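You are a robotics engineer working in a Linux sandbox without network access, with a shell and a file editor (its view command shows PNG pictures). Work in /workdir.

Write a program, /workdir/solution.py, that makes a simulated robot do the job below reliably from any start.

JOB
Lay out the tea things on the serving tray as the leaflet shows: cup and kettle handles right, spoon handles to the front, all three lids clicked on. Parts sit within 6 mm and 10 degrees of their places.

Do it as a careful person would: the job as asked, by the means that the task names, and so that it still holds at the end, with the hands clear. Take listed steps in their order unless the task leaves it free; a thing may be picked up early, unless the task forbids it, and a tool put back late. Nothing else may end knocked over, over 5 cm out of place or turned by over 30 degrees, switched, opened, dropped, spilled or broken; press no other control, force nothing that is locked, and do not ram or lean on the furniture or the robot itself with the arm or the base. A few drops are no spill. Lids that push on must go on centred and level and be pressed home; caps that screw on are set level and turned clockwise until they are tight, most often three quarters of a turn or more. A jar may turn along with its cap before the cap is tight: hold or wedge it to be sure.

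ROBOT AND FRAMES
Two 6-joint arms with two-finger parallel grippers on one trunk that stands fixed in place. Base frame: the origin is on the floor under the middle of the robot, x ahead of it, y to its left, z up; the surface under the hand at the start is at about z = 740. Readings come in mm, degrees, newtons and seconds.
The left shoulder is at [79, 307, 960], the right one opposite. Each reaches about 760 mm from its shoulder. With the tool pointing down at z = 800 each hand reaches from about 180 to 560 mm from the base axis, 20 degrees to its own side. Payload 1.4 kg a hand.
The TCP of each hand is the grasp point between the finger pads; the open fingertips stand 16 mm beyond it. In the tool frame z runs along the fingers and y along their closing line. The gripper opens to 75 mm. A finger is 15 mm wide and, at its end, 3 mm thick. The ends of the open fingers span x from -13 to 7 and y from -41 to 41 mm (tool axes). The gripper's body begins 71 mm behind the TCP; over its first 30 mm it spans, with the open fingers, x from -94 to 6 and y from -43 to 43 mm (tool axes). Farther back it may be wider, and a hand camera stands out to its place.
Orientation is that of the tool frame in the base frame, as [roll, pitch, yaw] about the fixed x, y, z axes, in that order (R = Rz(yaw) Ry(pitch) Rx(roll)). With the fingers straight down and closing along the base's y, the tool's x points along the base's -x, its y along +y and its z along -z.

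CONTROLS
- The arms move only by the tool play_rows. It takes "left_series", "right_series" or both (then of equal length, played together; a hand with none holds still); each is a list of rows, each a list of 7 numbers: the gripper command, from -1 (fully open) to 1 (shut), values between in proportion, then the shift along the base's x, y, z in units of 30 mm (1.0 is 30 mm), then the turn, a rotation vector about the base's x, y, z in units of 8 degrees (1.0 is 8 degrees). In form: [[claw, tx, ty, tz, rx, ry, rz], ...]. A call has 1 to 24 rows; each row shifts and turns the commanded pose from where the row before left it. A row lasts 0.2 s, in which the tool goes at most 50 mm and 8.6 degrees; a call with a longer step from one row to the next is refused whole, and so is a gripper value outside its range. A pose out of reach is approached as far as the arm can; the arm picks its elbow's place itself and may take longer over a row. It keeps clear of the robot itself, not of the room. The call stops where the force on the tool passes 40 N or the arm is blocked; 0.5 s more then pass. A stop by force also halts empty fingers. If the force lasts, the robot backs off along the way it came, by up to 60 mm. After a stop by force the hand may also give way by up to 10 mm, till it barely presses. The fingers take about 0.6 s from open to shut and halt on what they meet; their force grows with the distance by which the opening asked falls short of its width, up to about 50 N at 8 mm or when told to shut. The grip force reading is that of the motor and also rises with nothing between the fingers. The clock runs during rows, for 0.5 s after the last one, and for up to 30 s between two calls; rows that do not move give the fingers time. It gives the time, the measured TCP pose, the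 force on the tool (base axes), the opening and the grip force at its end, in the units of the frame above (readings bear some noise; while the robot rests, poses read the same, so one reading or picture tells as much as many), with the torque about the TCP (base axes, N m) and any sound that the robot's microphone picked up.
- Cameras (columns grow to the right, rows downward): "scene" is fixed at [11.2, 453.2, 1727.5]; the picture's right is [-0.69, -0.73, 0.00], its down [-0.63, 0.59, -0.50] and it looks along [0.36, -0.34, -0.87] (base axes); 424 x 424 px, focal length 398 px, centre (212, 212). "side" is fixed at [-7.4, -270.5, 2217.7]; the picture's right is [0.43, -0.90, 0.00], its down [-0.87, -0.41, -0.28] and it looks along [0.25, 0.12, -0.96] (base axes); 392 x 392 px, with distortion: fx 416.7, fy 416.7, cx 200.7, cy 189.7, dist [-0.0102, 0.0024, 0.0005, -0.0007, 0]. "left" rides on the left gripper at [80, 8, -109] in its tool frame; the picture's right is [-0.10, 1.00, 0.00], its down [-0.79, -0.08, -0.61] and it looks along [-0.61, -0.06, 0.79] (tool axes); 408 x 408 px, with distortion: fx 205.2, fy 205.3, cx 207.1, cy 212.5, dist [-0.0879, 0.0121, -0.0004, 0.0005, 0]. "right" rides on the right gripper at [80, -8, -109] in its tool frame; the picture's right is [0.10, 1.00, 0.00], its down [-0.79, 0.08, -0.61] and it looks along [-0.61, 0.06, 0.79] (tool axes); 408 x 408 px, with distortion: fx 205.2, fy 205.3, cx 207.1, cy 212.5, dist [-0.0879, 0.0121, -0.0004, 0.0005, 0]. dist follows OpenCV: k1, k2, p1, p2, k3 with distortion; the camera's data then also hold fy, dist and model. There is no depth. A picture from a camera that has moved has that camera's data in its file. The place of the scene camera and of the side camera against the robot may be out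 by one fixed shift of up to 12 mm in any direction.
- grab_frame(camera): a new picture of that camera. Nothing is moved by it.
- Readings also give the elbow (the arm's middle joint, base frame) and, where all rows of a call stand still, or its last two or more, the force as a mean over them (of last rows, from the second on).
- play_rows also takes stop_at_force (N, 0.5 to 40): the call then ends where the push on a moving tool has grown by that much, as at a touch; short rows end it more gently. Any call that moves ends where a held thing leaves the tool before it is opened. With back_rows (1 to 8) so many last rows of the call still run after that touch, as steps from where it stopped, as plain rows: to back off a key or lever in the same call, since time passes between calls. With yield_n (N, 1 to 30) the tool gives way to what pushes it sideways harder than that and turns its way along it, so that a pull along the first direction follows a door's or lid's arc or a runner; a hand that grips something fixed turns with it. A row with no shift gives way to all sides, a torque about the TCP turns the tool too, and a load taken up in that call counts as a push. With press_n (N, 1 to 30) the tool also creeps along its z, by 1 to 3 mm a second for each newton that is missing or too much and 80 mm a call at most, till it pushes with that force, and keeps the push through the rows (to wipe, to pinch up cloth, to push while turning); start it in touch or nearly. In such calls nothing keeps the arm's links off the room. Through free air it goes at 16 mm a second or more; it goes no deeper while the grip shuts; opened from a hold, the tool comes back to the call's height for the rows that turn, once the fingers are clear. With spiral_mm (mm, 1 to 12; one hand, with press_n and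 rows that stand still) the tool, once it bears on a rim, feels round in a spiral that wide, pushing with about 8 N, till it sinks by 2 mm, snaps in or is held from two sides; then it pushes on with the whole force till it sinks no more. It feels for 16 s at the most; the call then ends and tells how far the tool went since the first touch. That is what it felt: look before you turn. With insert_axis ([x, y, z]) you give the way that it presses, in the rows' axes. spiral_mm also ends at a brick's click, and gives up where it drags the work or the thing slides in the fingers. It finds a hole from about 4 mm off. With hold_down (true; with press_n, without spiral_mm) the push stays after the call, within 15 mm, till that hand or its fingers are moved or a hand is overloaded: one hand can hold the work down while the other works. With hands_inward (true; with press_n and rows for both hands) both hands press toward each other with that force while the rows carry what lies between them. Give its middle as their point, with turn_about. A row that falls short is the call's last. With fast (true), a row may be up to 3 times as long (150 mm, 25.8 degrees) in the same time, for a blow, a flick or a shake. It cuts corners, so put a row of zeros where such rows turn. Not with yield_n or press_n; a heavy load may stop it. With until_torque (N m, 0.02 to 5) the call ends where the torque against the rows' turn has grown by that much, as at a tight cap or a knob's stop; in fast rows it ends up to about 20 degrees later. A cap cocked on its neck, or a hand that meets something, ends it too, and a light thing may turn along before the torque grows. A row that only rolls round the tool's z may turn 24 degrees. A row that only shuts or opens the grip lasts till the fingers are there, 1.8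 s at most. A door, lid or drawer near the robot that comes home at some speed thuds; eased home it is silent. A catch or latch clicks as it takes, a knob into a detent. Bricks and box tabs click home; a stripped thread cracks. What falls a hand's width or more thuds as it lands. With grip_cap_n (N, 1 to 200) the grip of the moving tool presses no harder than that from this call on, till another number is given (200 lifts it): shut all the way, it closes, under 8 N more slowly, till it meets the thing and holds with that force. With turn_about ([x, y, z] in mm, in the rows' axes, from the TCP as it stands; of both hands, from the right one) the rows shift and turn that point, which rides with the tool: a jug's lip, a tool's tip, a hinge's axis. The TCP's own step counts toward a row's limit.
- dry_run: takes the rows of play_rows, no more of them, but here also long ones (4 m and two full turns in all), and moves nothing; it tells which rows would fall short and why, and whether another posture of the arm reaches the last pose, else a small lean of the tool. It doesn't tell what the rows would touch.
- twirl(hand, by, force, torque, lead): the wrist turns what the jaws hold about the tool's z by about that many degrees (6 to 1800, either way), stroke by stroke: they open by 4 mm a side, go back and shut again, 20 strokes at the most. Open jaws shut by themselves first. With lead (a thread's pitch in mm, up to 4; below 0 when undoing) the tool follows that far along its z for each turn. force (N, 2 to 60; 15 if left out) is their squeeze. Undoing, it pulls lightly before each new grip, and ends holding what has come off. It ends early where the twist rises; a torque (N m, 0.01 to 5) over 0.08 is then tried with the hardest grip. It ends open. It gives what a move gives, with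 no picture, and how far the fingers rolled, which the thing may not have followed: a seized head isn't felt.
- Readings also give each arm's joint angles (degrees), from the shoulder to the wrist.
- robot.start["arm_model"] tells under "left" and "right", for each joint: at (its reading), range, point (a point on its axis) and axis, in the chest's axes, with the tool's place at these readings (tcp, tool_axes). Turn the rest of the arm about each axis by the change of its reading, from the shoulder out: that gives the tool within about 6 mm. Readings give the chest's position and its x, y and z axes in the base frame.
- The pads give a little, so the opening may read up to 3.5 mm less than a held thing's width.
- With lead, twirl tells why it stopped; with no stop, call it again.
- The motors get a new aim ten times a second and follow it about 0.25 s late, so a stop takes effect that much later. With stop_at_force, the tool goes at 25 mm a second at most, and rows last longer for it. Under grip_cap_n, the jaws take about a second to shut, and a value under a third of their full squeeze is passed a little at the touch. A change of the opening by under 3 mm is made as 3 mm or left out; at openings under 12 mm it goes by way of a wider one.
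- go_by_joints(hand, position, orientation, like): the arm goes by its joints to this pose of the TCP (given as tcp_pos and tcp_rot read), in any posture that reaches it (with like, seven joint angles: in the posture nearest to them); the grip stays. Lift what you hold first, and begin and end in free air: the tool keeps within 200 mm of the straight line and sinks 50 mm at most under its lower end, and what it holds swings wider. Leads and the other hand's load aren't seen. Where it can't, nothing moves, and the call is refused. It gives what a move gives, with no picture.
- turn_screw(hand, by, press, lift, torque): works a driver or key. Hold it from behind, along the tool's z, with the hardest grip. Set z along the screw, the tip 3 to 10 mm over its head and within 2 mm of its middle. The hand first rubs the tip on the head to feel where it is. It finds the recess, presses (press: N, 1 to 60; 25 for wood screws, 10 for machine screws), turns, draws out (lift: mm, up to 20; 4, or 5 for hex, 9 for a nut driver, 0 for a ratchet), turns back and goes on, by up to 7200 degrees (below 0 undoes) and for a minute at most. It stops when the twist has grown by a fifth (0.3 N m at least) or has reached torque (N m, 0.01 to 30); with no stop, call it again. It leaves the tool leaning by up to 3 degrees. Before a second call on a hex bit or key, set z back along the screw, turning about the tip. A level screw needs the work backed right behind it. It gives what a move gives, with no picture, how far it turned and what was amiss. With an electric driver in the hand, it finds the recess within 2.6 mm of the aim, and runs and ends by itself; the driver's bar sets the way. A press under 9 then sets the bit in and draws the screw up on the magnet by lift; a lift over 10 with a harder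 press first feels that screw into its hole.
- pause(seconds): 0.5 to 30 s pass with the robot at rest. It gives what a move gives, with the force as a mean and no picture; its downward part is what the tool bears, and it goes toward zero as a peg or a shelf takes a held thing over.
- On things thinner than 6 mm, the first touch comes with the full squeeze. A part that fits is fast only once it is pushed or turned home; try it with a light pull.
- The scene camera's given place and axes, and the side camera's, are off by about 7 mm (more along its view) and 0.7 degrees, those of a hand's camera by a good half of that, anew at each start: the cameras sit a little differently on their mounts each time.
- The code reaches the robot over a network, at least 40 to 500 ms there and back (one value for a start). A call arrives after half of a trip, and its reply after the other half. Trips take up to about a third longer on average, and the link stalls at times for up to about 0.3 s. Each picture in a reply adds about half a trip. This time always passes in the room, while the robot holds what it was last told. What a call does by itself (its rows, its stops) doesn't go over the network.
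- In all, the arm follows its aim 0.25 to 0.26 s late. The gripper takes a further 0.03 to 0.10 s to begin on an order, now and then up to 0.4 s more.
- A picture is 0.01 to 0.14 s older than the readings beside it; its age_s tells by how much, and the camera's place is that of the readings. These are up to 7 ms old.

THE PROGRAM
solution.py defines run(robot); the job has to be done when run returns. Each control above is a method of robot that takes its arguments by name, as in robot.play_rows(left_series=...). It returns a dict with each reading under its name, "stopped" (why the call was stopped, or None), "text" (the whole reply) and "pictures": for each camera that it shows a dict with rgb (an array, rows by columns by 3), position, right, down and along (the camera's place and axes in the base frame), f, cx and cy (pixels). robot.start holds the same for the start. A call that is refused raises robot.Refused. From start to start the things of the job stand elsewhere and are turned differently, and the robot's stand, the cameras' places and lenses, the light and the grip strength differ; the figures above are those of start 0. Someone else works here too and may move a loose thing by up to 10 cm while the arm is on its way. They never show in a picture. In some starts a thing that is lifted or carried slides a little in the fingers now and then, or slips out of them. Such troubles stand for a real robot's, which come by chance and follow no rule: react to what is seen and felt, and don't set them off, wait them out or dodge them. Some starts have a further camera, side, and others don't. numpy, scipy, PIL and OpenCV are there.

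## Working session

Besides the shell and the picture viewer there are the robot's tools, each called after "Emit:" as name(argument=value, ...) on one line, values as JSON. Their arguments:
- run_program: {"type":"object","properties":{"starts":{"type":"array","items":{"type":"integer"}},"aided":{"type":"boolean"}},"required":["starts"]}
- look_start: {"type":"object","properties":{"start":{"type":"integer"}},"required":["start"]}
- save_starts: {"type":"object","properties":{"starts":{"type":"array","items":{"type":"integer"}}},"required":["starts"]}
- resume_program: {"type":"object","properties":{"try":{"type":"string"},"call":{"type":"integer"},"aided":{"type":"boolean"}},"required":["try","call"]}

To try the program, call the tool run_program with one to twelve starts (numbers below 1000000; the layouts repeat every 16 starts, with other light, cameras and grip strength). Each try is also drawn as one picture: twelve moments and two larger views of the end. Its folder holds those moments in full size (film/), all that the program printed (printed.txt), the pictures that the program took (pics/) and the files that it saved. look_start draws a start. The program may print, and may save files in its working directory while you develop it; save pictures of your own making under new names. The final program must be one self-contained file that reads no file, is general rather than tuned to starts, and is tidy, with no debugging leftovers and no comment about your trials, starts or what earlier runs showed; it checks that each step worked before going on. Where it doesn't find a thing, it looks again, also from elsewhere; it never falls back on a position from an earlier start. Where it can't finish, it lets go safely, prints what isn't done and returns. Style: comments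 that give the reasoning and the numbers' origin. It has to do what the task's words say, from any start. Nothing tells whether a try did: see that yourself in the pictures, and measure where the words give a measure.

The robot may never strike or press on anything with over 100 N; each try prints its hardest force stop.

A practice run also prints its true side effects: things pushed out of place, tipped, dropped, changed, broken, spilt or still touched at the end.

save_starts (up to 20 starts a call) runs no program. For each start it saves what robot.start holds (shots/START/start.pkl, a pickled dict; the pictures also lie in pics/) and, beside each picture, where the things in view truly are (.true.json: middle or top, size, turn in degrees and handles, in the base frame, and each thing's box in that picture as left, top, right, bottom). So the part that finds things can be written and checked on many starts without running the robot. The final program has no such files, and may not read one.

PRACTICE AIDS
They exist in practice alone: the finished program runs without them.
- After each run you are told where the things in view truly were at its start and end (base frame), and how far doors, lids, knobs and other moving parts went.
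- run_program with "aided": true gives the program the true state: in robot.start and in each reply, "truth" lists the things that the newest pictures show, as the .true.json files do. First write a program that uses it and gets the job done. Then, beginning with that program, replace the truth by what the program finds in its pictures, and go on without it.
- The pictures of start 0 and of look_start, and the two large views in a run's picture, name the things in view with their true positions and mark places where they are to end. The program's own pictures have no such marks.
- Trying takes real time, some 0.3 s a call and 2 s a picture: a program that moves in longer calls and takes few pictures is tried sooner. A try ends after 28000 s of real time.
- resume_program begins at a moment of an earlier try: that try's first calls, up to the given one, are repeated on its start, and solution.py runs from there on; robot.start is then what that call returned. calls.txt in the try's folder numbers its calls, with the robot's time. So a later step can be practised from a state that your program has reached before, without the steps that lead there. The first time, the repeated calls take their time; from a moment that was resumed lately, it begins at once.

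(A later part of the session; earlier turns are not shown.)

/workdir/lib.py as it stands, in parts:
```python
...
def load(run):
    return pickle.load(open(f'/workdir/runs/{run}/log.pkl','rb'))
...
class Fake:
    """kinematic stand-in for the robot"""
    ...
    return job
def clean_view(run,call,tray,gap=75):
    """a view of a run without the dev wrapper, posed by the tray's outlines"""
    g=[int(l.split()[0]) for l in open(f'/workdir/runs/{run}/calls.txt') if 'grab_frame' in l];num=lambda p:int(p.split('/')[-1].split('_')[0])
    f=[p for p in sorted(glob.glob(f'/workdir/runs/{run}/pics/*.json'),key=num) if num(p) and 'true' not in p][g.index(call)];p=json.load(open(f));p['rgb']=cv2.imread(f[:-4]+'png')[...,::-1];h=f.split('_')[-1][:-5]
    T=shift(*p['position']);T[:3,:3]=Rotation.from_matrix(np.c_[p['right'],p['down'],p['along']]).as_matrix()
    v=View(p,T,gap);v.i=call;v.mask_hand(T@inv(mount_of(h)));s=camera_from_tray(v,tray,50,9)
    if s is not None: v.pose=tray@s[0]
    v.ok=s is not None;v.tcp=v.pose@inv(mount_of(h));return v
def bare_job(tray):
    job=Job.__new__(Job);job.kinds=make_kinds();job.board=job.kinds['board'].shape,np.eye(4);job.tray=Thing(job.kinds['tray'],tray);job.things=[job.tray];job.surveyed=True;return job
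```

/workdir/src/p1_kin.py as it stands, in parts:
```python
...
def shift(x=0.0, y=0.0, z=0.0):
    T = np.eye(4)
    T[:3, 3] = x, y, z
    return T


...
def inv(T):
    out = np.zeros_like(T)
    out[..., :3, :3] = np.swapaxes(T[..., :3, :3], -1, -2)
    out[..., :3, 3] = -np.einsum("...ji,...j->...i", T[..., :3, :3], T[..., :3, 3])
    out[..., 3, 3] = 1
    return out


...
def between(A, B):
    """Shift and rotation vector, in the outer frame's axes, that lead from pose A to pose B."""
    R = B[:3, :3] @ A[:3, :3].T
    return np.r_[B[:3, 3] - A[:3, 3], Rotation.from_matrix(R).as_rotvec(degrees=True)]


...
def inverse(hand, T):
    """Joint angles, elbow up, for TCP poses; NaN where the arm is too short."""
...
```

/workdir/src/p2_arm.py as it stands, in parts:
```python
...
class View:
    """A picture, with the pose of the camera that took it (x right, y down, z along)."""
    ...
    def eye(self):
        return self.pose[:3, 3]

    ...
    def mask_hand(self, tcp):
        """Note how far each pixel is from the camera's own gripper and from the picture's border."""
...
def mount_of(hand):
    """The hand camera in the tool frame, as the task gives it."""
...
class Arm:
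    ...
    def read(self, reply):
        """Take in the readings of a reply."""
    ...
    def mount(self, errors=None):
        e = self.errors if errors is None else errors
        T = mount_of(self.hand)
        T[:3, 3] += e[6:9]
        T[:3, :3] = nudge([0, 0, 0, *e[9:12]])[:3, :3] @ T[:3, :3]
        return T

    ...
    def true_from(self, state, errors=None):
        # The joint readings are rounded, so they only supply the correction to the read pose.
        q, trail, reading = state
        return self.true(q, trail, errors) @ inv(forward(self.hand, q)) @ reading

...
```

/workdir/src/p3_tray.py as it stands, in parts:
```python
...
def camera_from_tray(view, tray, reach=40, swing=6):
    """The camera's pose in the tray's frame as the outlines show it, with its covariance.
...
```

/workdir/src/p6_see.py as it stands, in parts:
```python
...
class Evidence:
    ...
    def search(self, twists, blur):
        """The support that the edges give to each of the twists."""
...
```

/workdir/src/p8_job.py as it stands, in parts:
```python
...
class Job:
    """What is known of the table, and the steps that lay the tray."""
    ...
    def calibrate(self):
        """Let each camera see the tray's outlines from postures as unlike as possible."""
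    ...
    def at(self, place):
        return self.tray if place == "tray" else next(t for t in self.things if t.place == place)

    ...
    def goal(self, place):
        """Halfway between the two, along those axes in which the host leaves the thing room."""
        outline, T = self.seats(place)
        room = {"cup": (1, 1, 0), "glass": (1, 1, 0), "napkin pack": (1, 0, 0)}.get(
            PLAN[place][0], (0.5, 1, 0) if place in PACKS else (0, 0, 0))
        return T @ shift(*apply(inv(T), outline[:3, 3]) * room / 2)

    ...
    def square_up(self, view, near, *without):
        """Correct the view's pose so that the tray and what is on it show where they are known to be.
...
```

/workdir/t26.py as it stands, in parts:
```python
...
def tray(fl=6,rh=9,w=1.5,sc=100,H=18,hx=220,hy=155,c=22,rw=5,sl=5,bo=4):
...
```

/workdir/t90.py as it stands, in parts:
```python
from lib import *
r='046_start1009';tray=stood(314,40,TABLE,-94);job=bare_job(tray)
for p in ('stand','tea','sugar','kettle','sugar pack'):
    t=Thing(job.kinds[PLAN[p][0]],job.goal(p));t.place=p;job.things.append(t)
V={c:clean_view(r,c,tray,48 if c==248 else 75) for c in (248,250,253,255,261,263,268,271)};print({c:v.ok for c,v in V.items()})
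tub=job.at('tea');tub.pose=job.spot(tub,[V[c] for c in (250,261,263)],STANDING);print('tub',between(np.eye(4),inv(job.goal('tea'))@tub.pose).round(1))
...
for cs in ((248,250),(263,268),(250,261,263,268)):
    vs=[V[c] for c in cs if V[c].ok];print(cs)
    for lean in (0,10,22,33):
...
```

```bash
cd /workdir && python3 - <<'EOF'
s=open('lib.py').read()
s=s[:s.index('def clean_view')]+'''def clean_run(run,tray):
    """a job calibrated from the pictures of a run without the dev wrapper, and a function that gives its views"""
    g=[int(l.split()[0]) for l in open(f'/workdir/runs/{run}/calls.txt') if 'grab_frame' in l];num=lambda p:int(p.split('/')[-1].split('_')[0])
    F=dict(zip(g,[p for p in sorted(glob.glob(f'/workdir/runs/{run}/pics/*.json'),key=num) if num(p) and 'true' not in p]))
    job=Job(Fake(0));job.tray.pose=tray;job.things=[job.tray];job.surveyed=True
    def view(call,gap=75):
        f=F[call];p=json.load(open(f));p['rgb']=cv2.imread(f[:-4]+'png')[...,::-1];h=f.split('_')[-1][:-5];arm=job.arms[h]
        T=shift(*p['position']);T[:3,:3]=Rotation.from_matrix(np.c_[p['right'],p['down'],p['along']]).as_matrix();R=T@inv(mount_of(h))
        st=(inverse(h,R),np.zeros(6),R);v=View(p,arm.true_from(st)@arm.mount(),gap);v.i=call;v.state=st;v.arm=arm;v.tcp=arm.true_from(st);v.mask_hand(v.tcp);return v
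    S=[]
    for c in g[:24]:
        v=view(c);s=camera_from_tray(v,job.tray.pose,60,9)
        if s: S.append((v.arm,v.state,*s));job.tray.pose=calibrate(S,job.tray.pose)
    return job,view
'''
open('lib.py','w').write(s)
s=open('t90.py').read()
s=s.replace("job=bare_job(tray)","job,view=clean_run(r,tray)").replace("clean_view(r,c,tray,48 if c==248 else 75)","view(c,48 if c==248 else 75)").replace("print({c:v.ok for c,v in V.items()})","print([between(np.eye(4),job.square_up(v,job.goal('tea'),job.at('tea')))[:3].round() for v in V.values()])").replace(" if V[c].ok","")
open('t90.py','w').write(s)
EOF
OMP_NUM_THREADS=1 timeout 250 python3 t90.py
```

```text
[array([ 3., -2.,  2.]), array([-1.,  0., -1.]), array([ 1., -0., -0.]), array([-1.,  1.,  0.]), array([ 1.,  0., -1.]), array([-1.,  2.,  0.]), array([ 1.,  1., -1.]), array([ 1., -0., -0.])]
tub [-0.2  1.   0.6  0.1  0.   1.2]
(248, 250)
   0 old 0.19 0.55 [-2. -4.  4.  1. -0.  2.] 0.0s
   0 new 0.17 0.57 [-2. -2.  2.  1.  0. -4.] 0.0s
   10 old 0.23 0.59 [ 1. -2.  3.  8. -5. -3.] 0.2s
   10 new 0.23 0.56 [-4. -3.  4.  7.  6.  2.] 0.2s
   22 old 0.25 0.56 [ -4.  -0.   4. -20.  10.  -2.] 0.2s
   22 new 0.29 0.62 [ -0.  -3.  10. -23.   0.   0.] 0.2s
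   33 old 0.28 0.53 [ -5.   4.   4. -30.  14.  -4.] 0.2s
   33 new 0.4 0.65 [  0.  -1.  14. -34.   0.  -0.] 0.2s
(263, 268)
   0 old 0.32 0.71 [ 1. -4.  5.  1.  1.  4.] 0.0s
   0 new 0.3 0.68 [ 3.  1. -1. -1.  0.  6.] 0.0s
   10 old 0.33 0.73 [ 1. -3.  5. -8.  4.  4.] 0.2s
   10 new 0.33 0.74 [  2.  -4.   6. -10.   1.   3.] 0.3s
   22 old 0.33 0.68 [  5.  -1.   6. -20.  -9.   5.] 0.2s
   22 new 0.47 0.79 [  1.  -1.  11. -26.   0.   2.] 0.3s
   33 old 0.34 0.64 [  6.   4.   6. -31. -13.   5.] 0.2s
   33 new 0.61 0.81 [  0.  -1.  15. -34.  -0.   0.] 0.3s
(250, 261, 263, 268)
   0 old 0.29 0.7 [ 1. -4.  6.  1.  1.  3.] 0.1s
   0 new 0.3 0.7 [ 1. -4.  4.  2.  0.  3.] 0.1s
   10 old 0.34 0.73 [ 1. -5.  8. -9. -2.  0.] 0.4s
   10 new 0.34 0.73 [-1. -5.  9. -9.  5.  0.] 0.5s
   22 old 0.35 0.75 [ -1.  -3.  10. -21.   5.   0.] 0.4s
   22 new 0.4 0.76 [  0.  -4.  14. -25.   0.   0.] 0.5s
   33 old 0.36 0.75 [ -2.  -1.  12. -30.   8.  -2.] 0.4s
   33 new 0.56 0.8 [  0.  -1.  15. -34.  -0.   0.] 0.5s
```

```bash
cd /workdir && cat > t91.py <<'EOF'
import re,glob,collections
out=collections.defaultdict(collections.Counter)
for f in sorted(glob.glob('runs/03[5-9]_start*/log.txt')+glob.glob('runs/045_start*/log.txt')):
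    cur=None
    for l in open(f):
        m=re.search(r'take (.*?) at .* open (\d+) skew (\w)',l)
        if m: cur=(m[1].replace('tea ','').replace('sugar ',''),m[2],m[3])
        m=re.search(r'grip 0 gap ([\d.]+)|in_hand .* gap ([\d.]+)',l)
        if m and cur: out[cur][round(float(m[1] or m[2]))]+=1
for k,v in sorted(out.items()): print(*k,dict(sorted(v.items())))
EOF
python3 t91.py
```

```text
coaster 75 F {65: 24, 66: 28, 67: 80, 68: 3}
cup 75 F {60: 82, 61: 246}
glass 75 F {57: 27, 58: 116, 59: 32}
kettle 28 F {4: 64, 5: 95}
kettle lid 51 F {22: 138, 23: 3}
lid 75 F {58: 433, 59: 3}
lid 75 T {58: 9, 60: 3}
napkin pack 43 F {19: 115, 20: 60}
pack 62 F {39: 216, 40: 23}
pack 75 F {63: 79, 64: 3}
pack 75 T {39: 9}
saucer 20 F {0: 1, 2: 2, 3: 239, 4: 179, 5: 13, 6: 9, 7: 3, 8: 5, 9: 6, 10: 2}
spoon 30 F {12: 454}
spoon 50 T {12: 45}
spoon 65 T {12: 15}
stand 54 F {33: 27, 34: 95, 35: 3}
stand 74 T {34: 21, 35: 4}
stand 75 T {34: 37, 35: 3}
sweet 38 F {16: 29, 17: 110, 30: 1}
sweet 63 F {39: 6, 40: 12}
sweet 75 T {40: 3, 43: 6}
tub 21 F {2: 19}
tub 74 F {51: 28, 52: 236, 53: 2}
tub 75 T {52: 9}
```

```bash
cd /workdir && wc src/*.py && cat src/p8_job.py
```

```text
   176    970   6627 src/p1_kin.py
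   458   3007  23115 src/p2_arm.py
   129    859   6552 src/p3_tray.py
   133    806   6464 src/p4_mesh.py
   280   2112  14832 src/p5_parts.py
   307   2304  17405 src/p6_see.py
   183   1275   9925 src/p7_plan.py
   845   5492  44181 src/p8_job.py
  2511  16825 129101 total


# ----------------------------------------------------------------------------------------------
# The job
# ----------------------------------------------------------------------------------------------


# The leaflet's steps 2 to 6, in its order. For each place: what goes there, what that rests on, the
# height of its foot on that, and the height of the edge that it has to be lowered past.
PLAN = {
    "stand": ("stand", "tray", TRAY_FLOOR, RIB_TOP),
    "tea": ("tea tub", "tray", TRAY_FLOOR, RIB_TOP),
    "sugar": ("sugar tub", "tray", TRAY_FLOOR, RIB_TOP),
    "kettle": ("kettle", "tray", TRAY_FLOOR, RIB_TOP),
    "sugar pack": ("sugar pack", "sugar", 4, 40),
    "tea pack": ("tea pack", "tea", 4, 40),
    "napkins": ("napkin pack", "stand", 8, 56),
    "sugar lid": ("sugar lid", "sugar", 33, 40),
    "tea lid": ("tea lid", "tea", 33, 40),
    "kettle lid": ("kettle lid", "kettle", 128, 132),
    "right saucer": ("saucer", "tray", TRAY_FLOOR, RIB_TOP),
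    "left saucer": ("saucer", "tray", TRAY_FLOOR, RIB_TOP),
    "coaster": ("coaster", "tray", TRAY_FLOOR, RIB_TOP),
    "sweet": ("sweet", "tray", TRAY_FLOOR, RIB_TOP),
    "left spoon": ("spoon", "tray", TRAY_FLOOR, RIB_TOP),
    "right spoon": ("spoon", "tray", TRAY_FLOOR, RIB_TOP),
    "glass": ("glass", "coaster", 6, 13),
    "left cup": ("cup", "left saucer", 5, 9),
    "right cup": ("cup", "right saucer", 5, 9),
}
LIDS = "sugar lid", "tea lid", "kettle lid"
PACKS = "sugar pack", "tea pack"
# The plainest things first: each that is found rules out a spot for the rest.
SEARCH_ORDER = ("basket", "kettle", "napkin pack", "glass", "saucer", "cup", "coaster", "kettle lid",
                "tea lid", "sugar lid", "tea pack", "sugar pack", "tea tub", "sugar tub", "stand",
                "sweet", "spoon")
# Where each arm looks round, from the tray's middle.
ROUNDS = {"left": [(230, 40), (230, 200), (150, 380), (40, 460), (-30, 380)],
          "right": [(-90, -520), (-90, -340), (60, -330), (60, -520), (220, -550), (350, -500),
                    (370, -320), (220, -350), (230, -150), (230, 0)]}
HOVER = 45.0             # the hand looks from this far above a grasp
# How far poses may be off, along and about x, y and z: that of a thing that was seen before, of one
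# that has just been set down, and that of the arm itself.
STANDING = np.array([4, 4, 1.0, 0.3, 0.3, 5])
SET_DOWN = np.array([5, 5, 2.0, 2.5, 2.5, 6])
FALLEN = np.array([6, 6, 4.0, 6, 6, 8])
SEATED = np.array([1.5, 1.5, 0.7, 0.5, 0.5, 3])
DRIFT = np.array([2, 2, 1.0, 0.15, 0.15, 0.3])
# The same for a thing in the jaws, in the axes of in_hand: just taken, since then, and if it slides.
TAKEN = np.array([1.5, 0.7, 1.0, 1.5, 1.5, 3])
KEPT = np.array([0.5, 0.3, 0.5, 0.5, 0.7, 0.7])
SLID = np.array([5, 1, 5, 4, 6, 3])
SEEN = 0.17              # the least score at which a thing is taken to be there
NEAR, SQUARE = 3.8, 6.0  # the job's 6 mm and 10 degrees, less what one picture may be off by


def beneath(place):
    """The places that have to be filled before this one, as it rests on them or shuts them in."""
    host, earlier = PLAN[place][1], list(PLAN)[:list(PLAN).index(place)]
    return [other for other in earlier if host != "tray" and host in (other, PLAN[other][1])]


def pushes_askew(hands, place):
    """What speaks against these poses of the hand: flatter than 42 degrees, it shoves a lid off its seat."""
    return 8 * (place in LIDS) * (hands[..., 2, 2] > -0.74)


class Lost(Exception):
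    """A step can't be done."""


class Move:
    """One carry: an arm, its grasp in the thing's frame, and the aims that the thing may be taken
    to, each with what speaks against the rest of the way from there (the first is its place,
    if it is meant for one)."""

    def __init__(self, arm, thing, grasp, side, place, aims):
        self.arm, self.thing, self.kind, self.place, self.aims = arm, thing, thing.kind, place, aims
        self.open, self.shut = self.kind.opens[grasp, side], self.kind.shuts[grasp, side]
        self.width, self.opening = self.kind.widths[grasp], self.kind.openings[grasp]
        self.origin = thing.pose     # where it is taken from
        self.held = None             # its pose in the tool's frame, while it is in the jaws
        self.level = False           # whether the hand is to turn so that it comes down level
        self.target = thing.pose @ self.open     # where the hand is headed

    @property
    def carried(self):
        return None if self.held is None else apply(self.held, self.kind.bulk)

    def touch_down(self, aim):
        """The hand's pose at which the held thing touches down for the pose aim.

        A leaning thing lands on its lowest point, and then falls flat about that point."""
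        hand = aim @ (inv(self.held) if self.level else self.shut)
        if self.kind.period:
            hand = turn(2, yaw_of(aim) - yaw_of(hand @ self.held)) @ hand
        pose = hand @ self.held
        lowest = self.kind.skin[(self.kind.skin @ pose[2, :3]).argmin()]
        low = -unit(pose[2, :2]) * min(tilt_of(pose) / 8, 1) * norm(lowest[:2])
        return shift(*aim[:3, 3] + upright(pose)[:3, :2] @ low - apply(pose, (*low, lowest[2]))) @ hand

    def gripped(self):
        return self.arm.claw > 0.9 and max(self.width - 6, 1) < self.arm.gap < self.width * 1.5 + 10


class Job:
    """What is known of the table, and the steps that lay the tray."""

    def __init__(self, robot):
        self.robot = robot
        self.arms = {hand: Arm(robot, hand) for hand in HANDS}
        self.kinds = make_kinds()
        # Only where to look first: the tray lies before the robot, its front toward it.
        self.tray = Thing(self.kinds["tray"], stood(335, 50, TABLE, -90))
        self.things = []
        self.board = self.kinds["board"].shape, np.eye(4)
        self.surveyed = False
        self.out = None          # the arm that is away from its rest
        self.reasons = {}        # why places were given up
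        self.move = None         # the carry that has been begun and not ended

    def terrain(self, *without):
        """The map of heights. Until the table has been looked over, only the tray is known to be bare."""
        def unknown(x, y):
            local = apply(inv(self.tray.pose), np.stack([x, y, x], -1))
            return (abs(local[..., :2]) > (230, 165)).any(-1) | (self.tray not in self.things)
        return Terrain([t for t in self.things if t not in without], None if self.surveyed else unknown)

    def travel(self, arm, goal, terrain, gap=OPEN, carried=None, rest=3):
        """Go through free air to the pose goal. One arm is out at a time, so the two never meet."""
        if self.out not in (arm, None):
            self.park(self.out, terrain)
        self.out = arm
        arm.sync()
        legs = route(arm, terrain, goal, max(gap, arm.gap), carried)
        if carried is None:
            if gap > arm.gap + 2 and terrain.room(arm, legs[0], gap)[0].min() < 5:
                # The fingers may open only once they are up and clear.
                arm.follow(legs.pop(0), speed=75, rest=0)
            arm.follow(*legs, speed=75, rest=rest, claw=1 - 2 * gap / OPEN)
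        else:
            arm.follow(*legs, speed=40, rest=rest)

    def park(self, arm, terrain):
        """Take the hand up and out to its own side, 270 mm above the table."""
        side = np.sign(BASE[arm.hand][1])
        self.out = None
        self.travel(arm, shift(300, side * 440, 1010) @ tool(side * 30, 18), terrain, rest=0)
        self.out = None

    # -- getting to know the arms and the table

    def calibrate(self):
        """Let each camera see the tray's outlines from postures as unlike as possible."""
        sightings, views = [], []
        self.park(self.arms["left"], self.terrain())
        for arm in self.arms.values():
            tried = []
            while sum(s[0] is arm for s in sightings) < 12 and len(tried) < 20:
                terrain, known = self.terrain(), any(s[0] is arm for s in sightings)
                aside = (70 * np.cos(2.4 * len(tried)), 40 * np.sin(2.4 * len(tried)), 0)
                poses, q, steep = viewpoints(arm, terrain, apply(self.tray.pose, aside),
                                             (200, 260, 330) if known else (330,))
                if known:
                    choice = norm((q[:, None] - tried) * (2, 2, 1.5, 1, 1.3, 0.6)).min(1).argmax()
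                else:
                    choice = (steep - abs(q[:, 5]) / 500).argmax()
                tried.append(q[choice])
                with suppress(Blocked):
                    self.travel(arm, poses[choice], terrain)
                view = arm.look()
                views.append(view)
                seen = camera_from_tray(view, self.tray.pose, *(
                    (30, 6) if known else (60, 9) if sightings else (160, 24)))
                if seen is None:
                    continue
                if not sightings:
                    T = view.pose @ inv(seen[0])
                    self.tray.pose = stood(*T[:2, 3], TABLE, yaw_of(T))
                    self.things.append(self.tray)
                sightings.append((arm, view.state, *seen))
                self.tray.pose = calibrate(sightings, self.tray.pose)
        if not sightings:
            raise Lost("the tray is not to be seen")
        # That leaves open, by a centimetre, how far off the table is; the robot's board tells.
        for view in views:
            view.pose = view.arm.true_from(view.state) @ view.arm.mount()
        pose, score, _ = fit([self.board], views, [], (15, 1, 1, 0.1, 0.1, 0.1), shift(BOARD_FRONT, 0, BOARD_TOP),
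                             window((24, 1.5), *[None] * 5))
        off = pose[0, 3] * (score > 0.15)
        self.tray.pose = shift(-off) @ self.tray.pose
        for arm in self.arms.values():
            arm.errors[12] -= off

    def look_round(self, arm, targets, distances):
        """A picture of each target, from as steeply above as the arm can."""
        terrain, views = self.terrain(), []
        for target in targets:
            poses, q, steep = viewpoints(arm, terrain, np.array([*target, TABLE]), distances)
            if len(q):
                with suppress(Blocked):
                    self.travel(arm, poses[(steep - norm(q - arm.q) / 1200).argmax()], terrain)
                    views.append(arm.look())
        return views

    def ground(self, xy):
        """The height of what a thing would stand on there."""
        for thing in self.things:
            if thing.kind.name in ("tray", "basket") and thing.covers(np.array([*xy, TABLE])):
                return TABLE + (TRAY_FLOOR if thing is self.tray else 4)
        return TABLE

    def find_leaflet(self, views):
        """It stands square to the table, some 300 mm behind the tray's middle."""
        kind, (x, y) = self.kinds["leaflet"], self.tray.pose[:2, 3]
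        near = best_views(views, np.array([x + 340, y, TABLE + 60]))
        fits = [fit([(kind.shape, stood(x + dx, y + dy, TABLE, -90))], near, [], (20, 20, 1, 0.2, 0.2, 2),
                    window=window((18, 3), (21, 3), None, None, None, (3, 1.5)))
                for dx in (285, 320) for dy in range(-90, 151, 30)]
        self.things.append(Thing(kind, best_fit(fits)[0]))

    def missing(self, name):
        return self.kinds[name].count - sum(thing.kind.name == name for thing in self.things)

    def find_missing(self, views):
        for name in filter(self.missing, SEARCH_ORDER):
            taken = [thing for thing in self.things if thing.kind.name != "basket"]
            found = find(self.kinds[name], views, (500, 0), (360, 700), self.ground, self.others(), taken)
            self.things += [thing for score, thing in found[:self.missing(name)] if score > SEEN]

    def survey(self):
        """Look over the whole table, and again from other places while things are missing."""
        views = []
        for aside in ((0, 0), (45, 70), (-45, -70)):
            for hand in ("left", "right"):
                views += self.look_round(self.arms[hand], self.tray.pose[:2, 3] + ROUNDS[hand] + aside,
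                                         (300, 350, 400, 460))
            if self.missing("leaflet"):
                self.find_leaflet(views)
            self.find_missing(views)
            if not any(map(self.missing, SEARCH_ORDER)):
                break
        self.surveyed = True

    # -- planning

    def at(self, place):
        return self.tray if place == "tray" else next(t for t in self.things if t.place == place)

    def seats(self, place):
        """Where the leaflet has the thing of this place: over its outline on the tray, and on its host."""
        name, host, foot, _ = PLAN[place]
        outline = self.tray.pose @ shift(*{**RINGS, **FRAMES}[place if host == "tray" else host][:2])
        T = (outline if host == "tray" else self.at(host).pose) @ shift(z=foot)
        if name in ("cup", "glass"):
            T = stood(*T[:3, 3], yaw_of(outline))
        return shift(*outline[:2, 3] - T[:2, 3]) @ T, T

    def goal(self, place):
        """Halfway between the two, along those axes in which the host leaves the thing room."""
        outline, T = self.seats(place)
        room = {"cup": (1, 1, 0), "glass": (1, 1, 0), "napkin pack": (1, 0, 0)}.get(
            PLAN[place][0], (0.5, 1, 0) if place in PACKS else (0, 0, 0))
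        return T @ shift(*apply(inv(T), outline[:3, 3]) * room / 2)

    def stagings(self, kind, terrain):
        """Poses, well spread, in which a thing can stand for a while on bare table or tray."""
        right = min(t.pose[1, 3] for t in self.things)
        spots = np.array(list(itertools.product(range(230, 620, 12), np.arange(
            right + 20, self.tray.pose[1, 3] + 200, 12))))
        ground = np.array([self.ground(xy) for xy in spots])
        points, poses = kind.shape.surface(12), []
        for yaw in np.arange(0, kind.period or 1, 30) + yaw_of(self.tray.pose):
            placed = np.c_[spots, ground][:, None] + apply(turn(2, yaw), points)
            near = terrain.near[terrain.cells(placed)]
            # The foot needs 5 mm of flat ground around it; more room is the better.
            clear = (near < np.maximum(ground[:, None] + 1, placed[..., 2] - 4)[..., None]).all(1)
            room = clear.sum(1) * clear[:, 2]
            while room.max() > 0:
                k = room.argmax()
                poses.append(stood(*spots[k], ground[k], yaw))
                room[norm(spots - spots[k]) < (110 if kind.period else 60)] = 0
        return poses

    def choose(self, thing, place):
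        """The first carry of the easiest way to the place: directly, or with rests for a new grasp.
< truncated lines 297-560 >
...ed the thing, have turned it some way into line with them, and shoved it.
            middle, skew = apply(move.shut, (-3, 0, 8)), wrap(yaw_of(move.open) - yaw_of(move.shut))
            held = inv(arm.pose) @ pose
            move.held = (shift(y=-apply(held, middle)[1]) @ held @ about(middle, turn(2, 0.7 * skew))
                         @ shift(*shoved(move.width, skew) * unit(move.shut[:3, 2] * (1, 1, 0))))
            spread = TAKEN + abs(skew) * np.array([0.12, 0, 0, 0, 0, 0.25])
        move.origin = pose @ move.open @ inv(move.shut)
        arm.load = kind.weight
        self.back_off(move)
        if not move.gripped():
            raise Blocked("it slipped out")
        if self.in_hand(move, arm.look(), spread) and not kind.entry:
            # It has swung in this grasp, and might do so again in any like it.
            kind.costs = kind.costs + 3 * (norm(kind.shuts[..., :3, 3] - move.shut[:3, 3]).min(1) < 8)
        if not kind.entry:
            move.width = max(move.width, arm.gap)
        return True

    def lower(self, move, view, host, aim, rise, drop):
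        """From over the aim, which is given in the frame of the thing host: line the held thing up
        with it, and lower it. Gives the aim as the arm has it, and how much too high the thing stays."""
        arm, point = move.arm, move.held[:3, 3]
        drift = self.square_up(view, host.pose @ aim, move.thing)
        if host is not self.tray:
            # The host was seen better before, with nothing in the hand to hide it.
            pose = self.spot(host, [view], SEATED, 3.0)
            if pose is not None and norm(between(host.pose, pose)[:2]) < 3.5:
                host.pose = pose
        aim = drift @ host.pose @ aim
        if move.kind.entry:
            # Let go, a leaning saucer slides down the finger by some 4 mm.
            aim = shift(*-11 * (aim @ move.shut @ move.held)[:2, 2]) @ aim
        pose = move.touch_down(aim)
        way = self.reach_for(arm, pose, rise + 4, point)
        if rise > 15:
            # On a long way down the joints stray again.
            again = shift(z=0 if drop else 4) @ pose
            arm.follow(line(arm, arm.pose, again, 6), speed=7, rest=1, touch=True)
            arm.settle(again, 1.0, point, tries=3, touch=True)
        if not drop:
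            # Aimed a little low, and then left to its weight, the thing is sure to come down.
            arm.follow(line(arm, arm.pose, shift(z=-1.5) @ pose, 6), speed=7, rest=1, touch=True)
            arm.unload()
        elif rise <= 15:
            arm.follow(way, speed=7, rest=1, touch=True)
        return aim, arm.pose[2, 3] - pose[2, 3]

    def put(self, move, misses=()):
        """Set the held thing down at the best of its aims, and see how it stands. Gives whether that
        was the place. misses: the hand's pose and how far off the thing stood, at earlier goes."""
        arm, thing, kind, place, landings = move.arm, move.thing, move.kind, move.place, 0
        for _ in range(14):
            aim, final = self.destination(move)
            _, host, foot, mouth = PLAN[place] if final else (None, "tray", 0, 3)
            host, drop, lid = self.at(host), kind.drop * final, final and place in LIDS
            rise, terrain, move.target = max(mouth - foot - drop, 0), self.terrain(thing), move.touch_down(aim)
            self.travel(arm, hover(arm, terrain, move.target, rise + 22, arm.gap, move.carried), terrain,
                        arm.gap, move.carried)
            view = arm.look()
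            if not move.gripped():
                raise Blocked("it slipped out")
            if self.in_hand(move, view, KEPT):
                continue
            # A miss is likely to come again if the hand is turned as it was then. What keeps landing
            # on an edge is tried 2 mm to one side.
            aside = (landings > 1) * 2 * np.array([np.cos(2.4 * landings), np.sin(2.4 * landings)])
            aside -= final * sum(miss / 2 for pose, miss in misses if norm(between(pose, move.target)[3:]) < 25)
            reached, high = self.lower(move, view, host, inv(host.pose) @ shift(*aside) @ aim, rise, drop)
            landings += 1
            if lid:
                before = arm.pose[2, 3]
                arm.press()
                high += arm.pose[2, 3] - before
            # Only a thing that has caught on an edge of its place is lifted off for another go.
            if arm.snapped or high < (2.5 if lid else 4.5) or kind.entry or not final or landings > 3:
                break
            arm.load = kind.weight
            self.back_off(move, rise + 22 - high)
        else:
            raise Blocked("it keeps sliding in the jaws")
        thing.pose = shift(z=-drop) @ reached
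        self.let_go(move, reached, loosened(move.width) if final else move.opening)
        self.inspect(arm, thing, closely=final)
        return final

    def let_go(self, move, aim, opening):
        """Open the jaws no wider than is needed, and leave the thing behind."""
        arm, kind = move.arm, move.kind
        if kind.entry:
            # The saucer's far side is down already; the lower finger lets the rest down.
            pose, leaning = arm.pose, arm.pose @ move.held
            rim = unit(apply(inv(move.held), (-3, 0, 0)) * (1, 1, 0)) * SAUCER_RIM[0] + (0, 0, SAUCER_RIM[1])
            flat = stood(*aim[:3, 3], yaw_of(leaning))
            way = apply(flat, rim) - apply(leaning, rim) + pad_normal(pose) * (opening - move.width) / 2
        move.held = None
        arm.grip(opening)
        if arm.gap < opening - 4:
            # The fingers bear on something from inside, and would lift it.
            arm.grip(arm.gap - 1.5)
        if kind.entry:
            arm.follow(line(arm, arm.pose, shift(*way) @ pose, 4), speed=5, touch=True)
        self.back_off(move)

    def press_home(self, lid):
        """Push on the middle of a lid with the shut fingertips. Gives whether it has snapped on.

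        Pressed while it is held off its middle, a lid goes down at one end only."""
        poses, costs = pokes()
        poses, arms = shift(*apply(lid.pose, (0, 0, lid.kind.shape.high[2]))) @ poses, list(self.arms.values())
        costs = costs + np.array([rate(arm, self.terrain(lid), poses, 0) for arm in arms])
        if not np.isfinite(costs.min()):
            return False
        hand, k = np.unravel_index(costs.argmin(), costs.shape)
        arm, above = arms[hand], shift(z=30) @ poses[k]
        self.travel(arm, above, self.terrain(), 0)
        arm.snapped = False
        pose = self.square_up(arm.look(), lid.pose, lid) @ poses[k]
        try:
            self.reach_for(arm, pose, 5, (-3, 0, 16))
            arm.follow(line(arm, arm.pose, shift(z=-2) @ pose, 6), speed=7, rest=1, touch=True)
            arm.press()
        finally:
            arm.follow(line(arm, arm.pose, above, 7), speed=14, rest=3)
        self.inspect(arm, lid, closely=True)
        return arm.snapped

    def recover(self, move):
        """After a carry has gone wrong: set the thing down if it is still held, else find it anew."""
        arm, thing, where = move.arm, move.thing, move.arm.pose[:3, 3]
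        arm.troubles.append(np.nan_to_num(arm.solve(move.target)))
        if move.held is not None and move.gripped() and not arm.snapped:
            arm.load = move.kind.weight
            self.back_off(move, 25)
            rests = self.stagings(move.kind, self.terrain(thing))
            move.place, move.aims = None, [(move.origin, 0)] + [(pose, 1) for pose in rests]
            self.put(move)
            return
        hints = []
        if move.held is not None:
            # It has fallen under the hand: perhaps back to where it stood, or already into its place.
            thing.pose = stood(*where[:2], self.ground(where[:2]), yaw_of(thing.pose))
            hints = [move.origin] + ([self.goal(move.place)] if move.place else [])
        arm.load, move.held = 0.0, None
        if arm.claw > 0.9 and arm.gap > 1.5:
            # Opened any wider, the fingers might sweep things away.
            arm.grip(loosened(arm.gap))
        self.back_off(move)
        self.look_for(thing, *hints)

    def tidy(self):
        """See to a carry that was broken off."""
        if self.move:
            self.recover(self.move)
            self.move = None

    def in_the_way(self, thing, place):
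        """The things that stand on this one or on the place. A pack goes along with its tub."""
        there = Thing(thing.kind, self.goal(place))
        others = [t for t in self.things if t.kind.squeeze and t is not thing and t.place not in PACKS]
        return [t for t in others if thing.covers(t.middle) and t.pose[2, 3] > thing.pose[2, 3]
                or not t.place and there.covers(apply(t.pose, t.kind.bulk)).any()]

    def next_move(self, place):
        """The best first carry for any thing that could go to the place. It looks again if there is none."""
        name = PLAN[place][0]
        for _ in range(2):
            things = [thing for thing in self.things if thing.kind.name == name and not thing.place]
            options = []
            for thing in things:
                obstacles = self.in_the_way(thing, place)
                cost, move = self.choose(obstacles[0], None) if obstacles else self.choose(thing, place)
                options.append((cost + 20 * len(obstacles), move))
            move = min(options, key=lambda option: option[0], default=(np.inf, None))[1]
            if move:
                return move
            for thing in things:
                self.look_for(thing)
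            if not things:
                self.survey()
        raise Lost(f"the {name} is " + ("out of reach" if things else "not to be seen"))

    def lay(self, place):
        """Bring a thing to the place, carry by carry, until a picture shows that it sits there."""
        host, misses = PLAN[place][1], []
        for attempt in range(12):
            try:
                self.tidy()
                if not self.filled(host):
                    self.lay(host)
                self.move = move = self.next_move(place)
                final = self.take(move) and self.put(move, misses)
                self.move = None
                if not final or move.thing not in self.things:
                    continue
                sits = self.amiss(move.thing, place) < 1 + attempt / 20
                if place in LIDS:
                    sits = move.arm.snapped or sits and self.press_home(move.thing)
                if sits:
                    move.thing.place = place
                    return
                miss = move.thing.pose[:2, 3] - self.goal(place)[:2, 3]
                if norm(miss) < 12:
                    misses.append((move.target, miss))
                if host != "tray" and place not in LIDS:
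                    self.check(self.at(host))
            except Blocked as why:
                print(f"The {PLAN[place][0]} needs another go:", why)
        raise Lost(f"the {PLAN[place][0]} won't sit")

    # -- the whole

    def filled(self, place):
        return place == "tray" or any(thing.place == place for thing in self.things)

    def check(self, thing):
        """Look closely at a thing that has been laid. Pushed out of its place, it loses it."""
        place = thing.place
        arm = self.arms["left" if thing.pose[1, 3] > self.tray.pose[1, 3] - 60 else "right"]
        if self.look_round(arm, [thing.middle[:2]], (230, 280, 340)):
            self.inspect(arm, thing, closely=True)
            kept = thing in self.things and self.filled(PLAN[place][1]) and self.amiss(thing, place) < 1.4
            thing.place = place if kept else None

    def review(self):
        """Look the tray over, and check each thing that doesn't seem to be in its place."""
        views = []
        for x, y in ((110, 70), (110, -70), (-110, -70), (-110, 70)):
            spot = self.tray.pose @ shift(x, y)
            for view in self.look_round(self.arms["right" if x > 0 else "left"], [spot[:2, 3]], (260, 300, 350)):
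                self.square_up(view, spot)
                views.append(view)
        for place in PLAN:
            # What lies under another thing is judged by that.
            hidden = any(place in beneath(above) for above in PLAN if self.filled(above))
            if self.filled(place) and self.filled(PLAN[place][1]) and not hidden:
                thing = self.at(place)
                near = best_views(views, thing.middle, 2)
                pose = self.spot(thing, near, SET_DOWN, 6, (10,)) if near else None
                if pose is None or self.amiss(Thing(thing.kind, pose), place) > 1.15:
                    self.check(thing)

    def lay_all(self):
        """The leaflet's steps in their order, with a look over the tray after steps 2, 5 and 6.

        What has gone wrong gets another go in the next round."""
        places = list(PLAN)
        for last in ("kettle", "right spoon", "right cup", "right cup"):
            todo = [place for place in places[:places.index(last) + 1] if not self.filled(place)]
            for place in todo:
                if all(map(self.filled, beneath(place))) and not self.filled(place):
                    try:
                        self.lay(place)
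                    except Lost as why:
                        self.reasons[place] = str(why)
            if todo:
                with suppress(Blocked):
                    self.tidy()
                    self.review()

    def finish(self):
        """Leave nothing in the jaws, and take the hands clear."""
        for _ in range(3):
            with suppress(Blocked):
                self.tidy()
        move = self.move
        if move and move.held is not None:
            # There was no way to a good spot: straight down onto whatever is below.
            arm, terrain = move.arm, self.terrain(move.thing)
            points = apply(arm.pose, move.carried)
            height = (points[:, 2] - terrain.top[terrain.cells(points)]).min()
            with suppress(Blocked):
                arm.follow(line(arm, arm.pose, shift(z=-height) @ arm.pose, 6), speed=7, touch=True)
            arm.load, move.held = 0.0, None
            with suppress(Blocked):
                arm.grip(move.opening)
                self.back_off(move)
        for arm in self.arms.values():
            with suppress(Blocked):
                self.park(arm, self.terrain())


def run(robot):
    job = Job(robot)
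    try:
        job.calibrate()
        job.survey()
        job.lay_all()
    except Exception as why:
        # Whatever the cause, the hands still have to be emptied and taken clear.
        print("Stopped:", repr(why))
    job.finish()
    undone = [place for place in PLAN if not job.filled(place)]
    for place in undone:
        print(f"Not done: the {PLAN[place][0]} ({place}):", job.reasons.get(place, "it isn't in its place"))
    if not undone:
        print("The tray is laid.")
```

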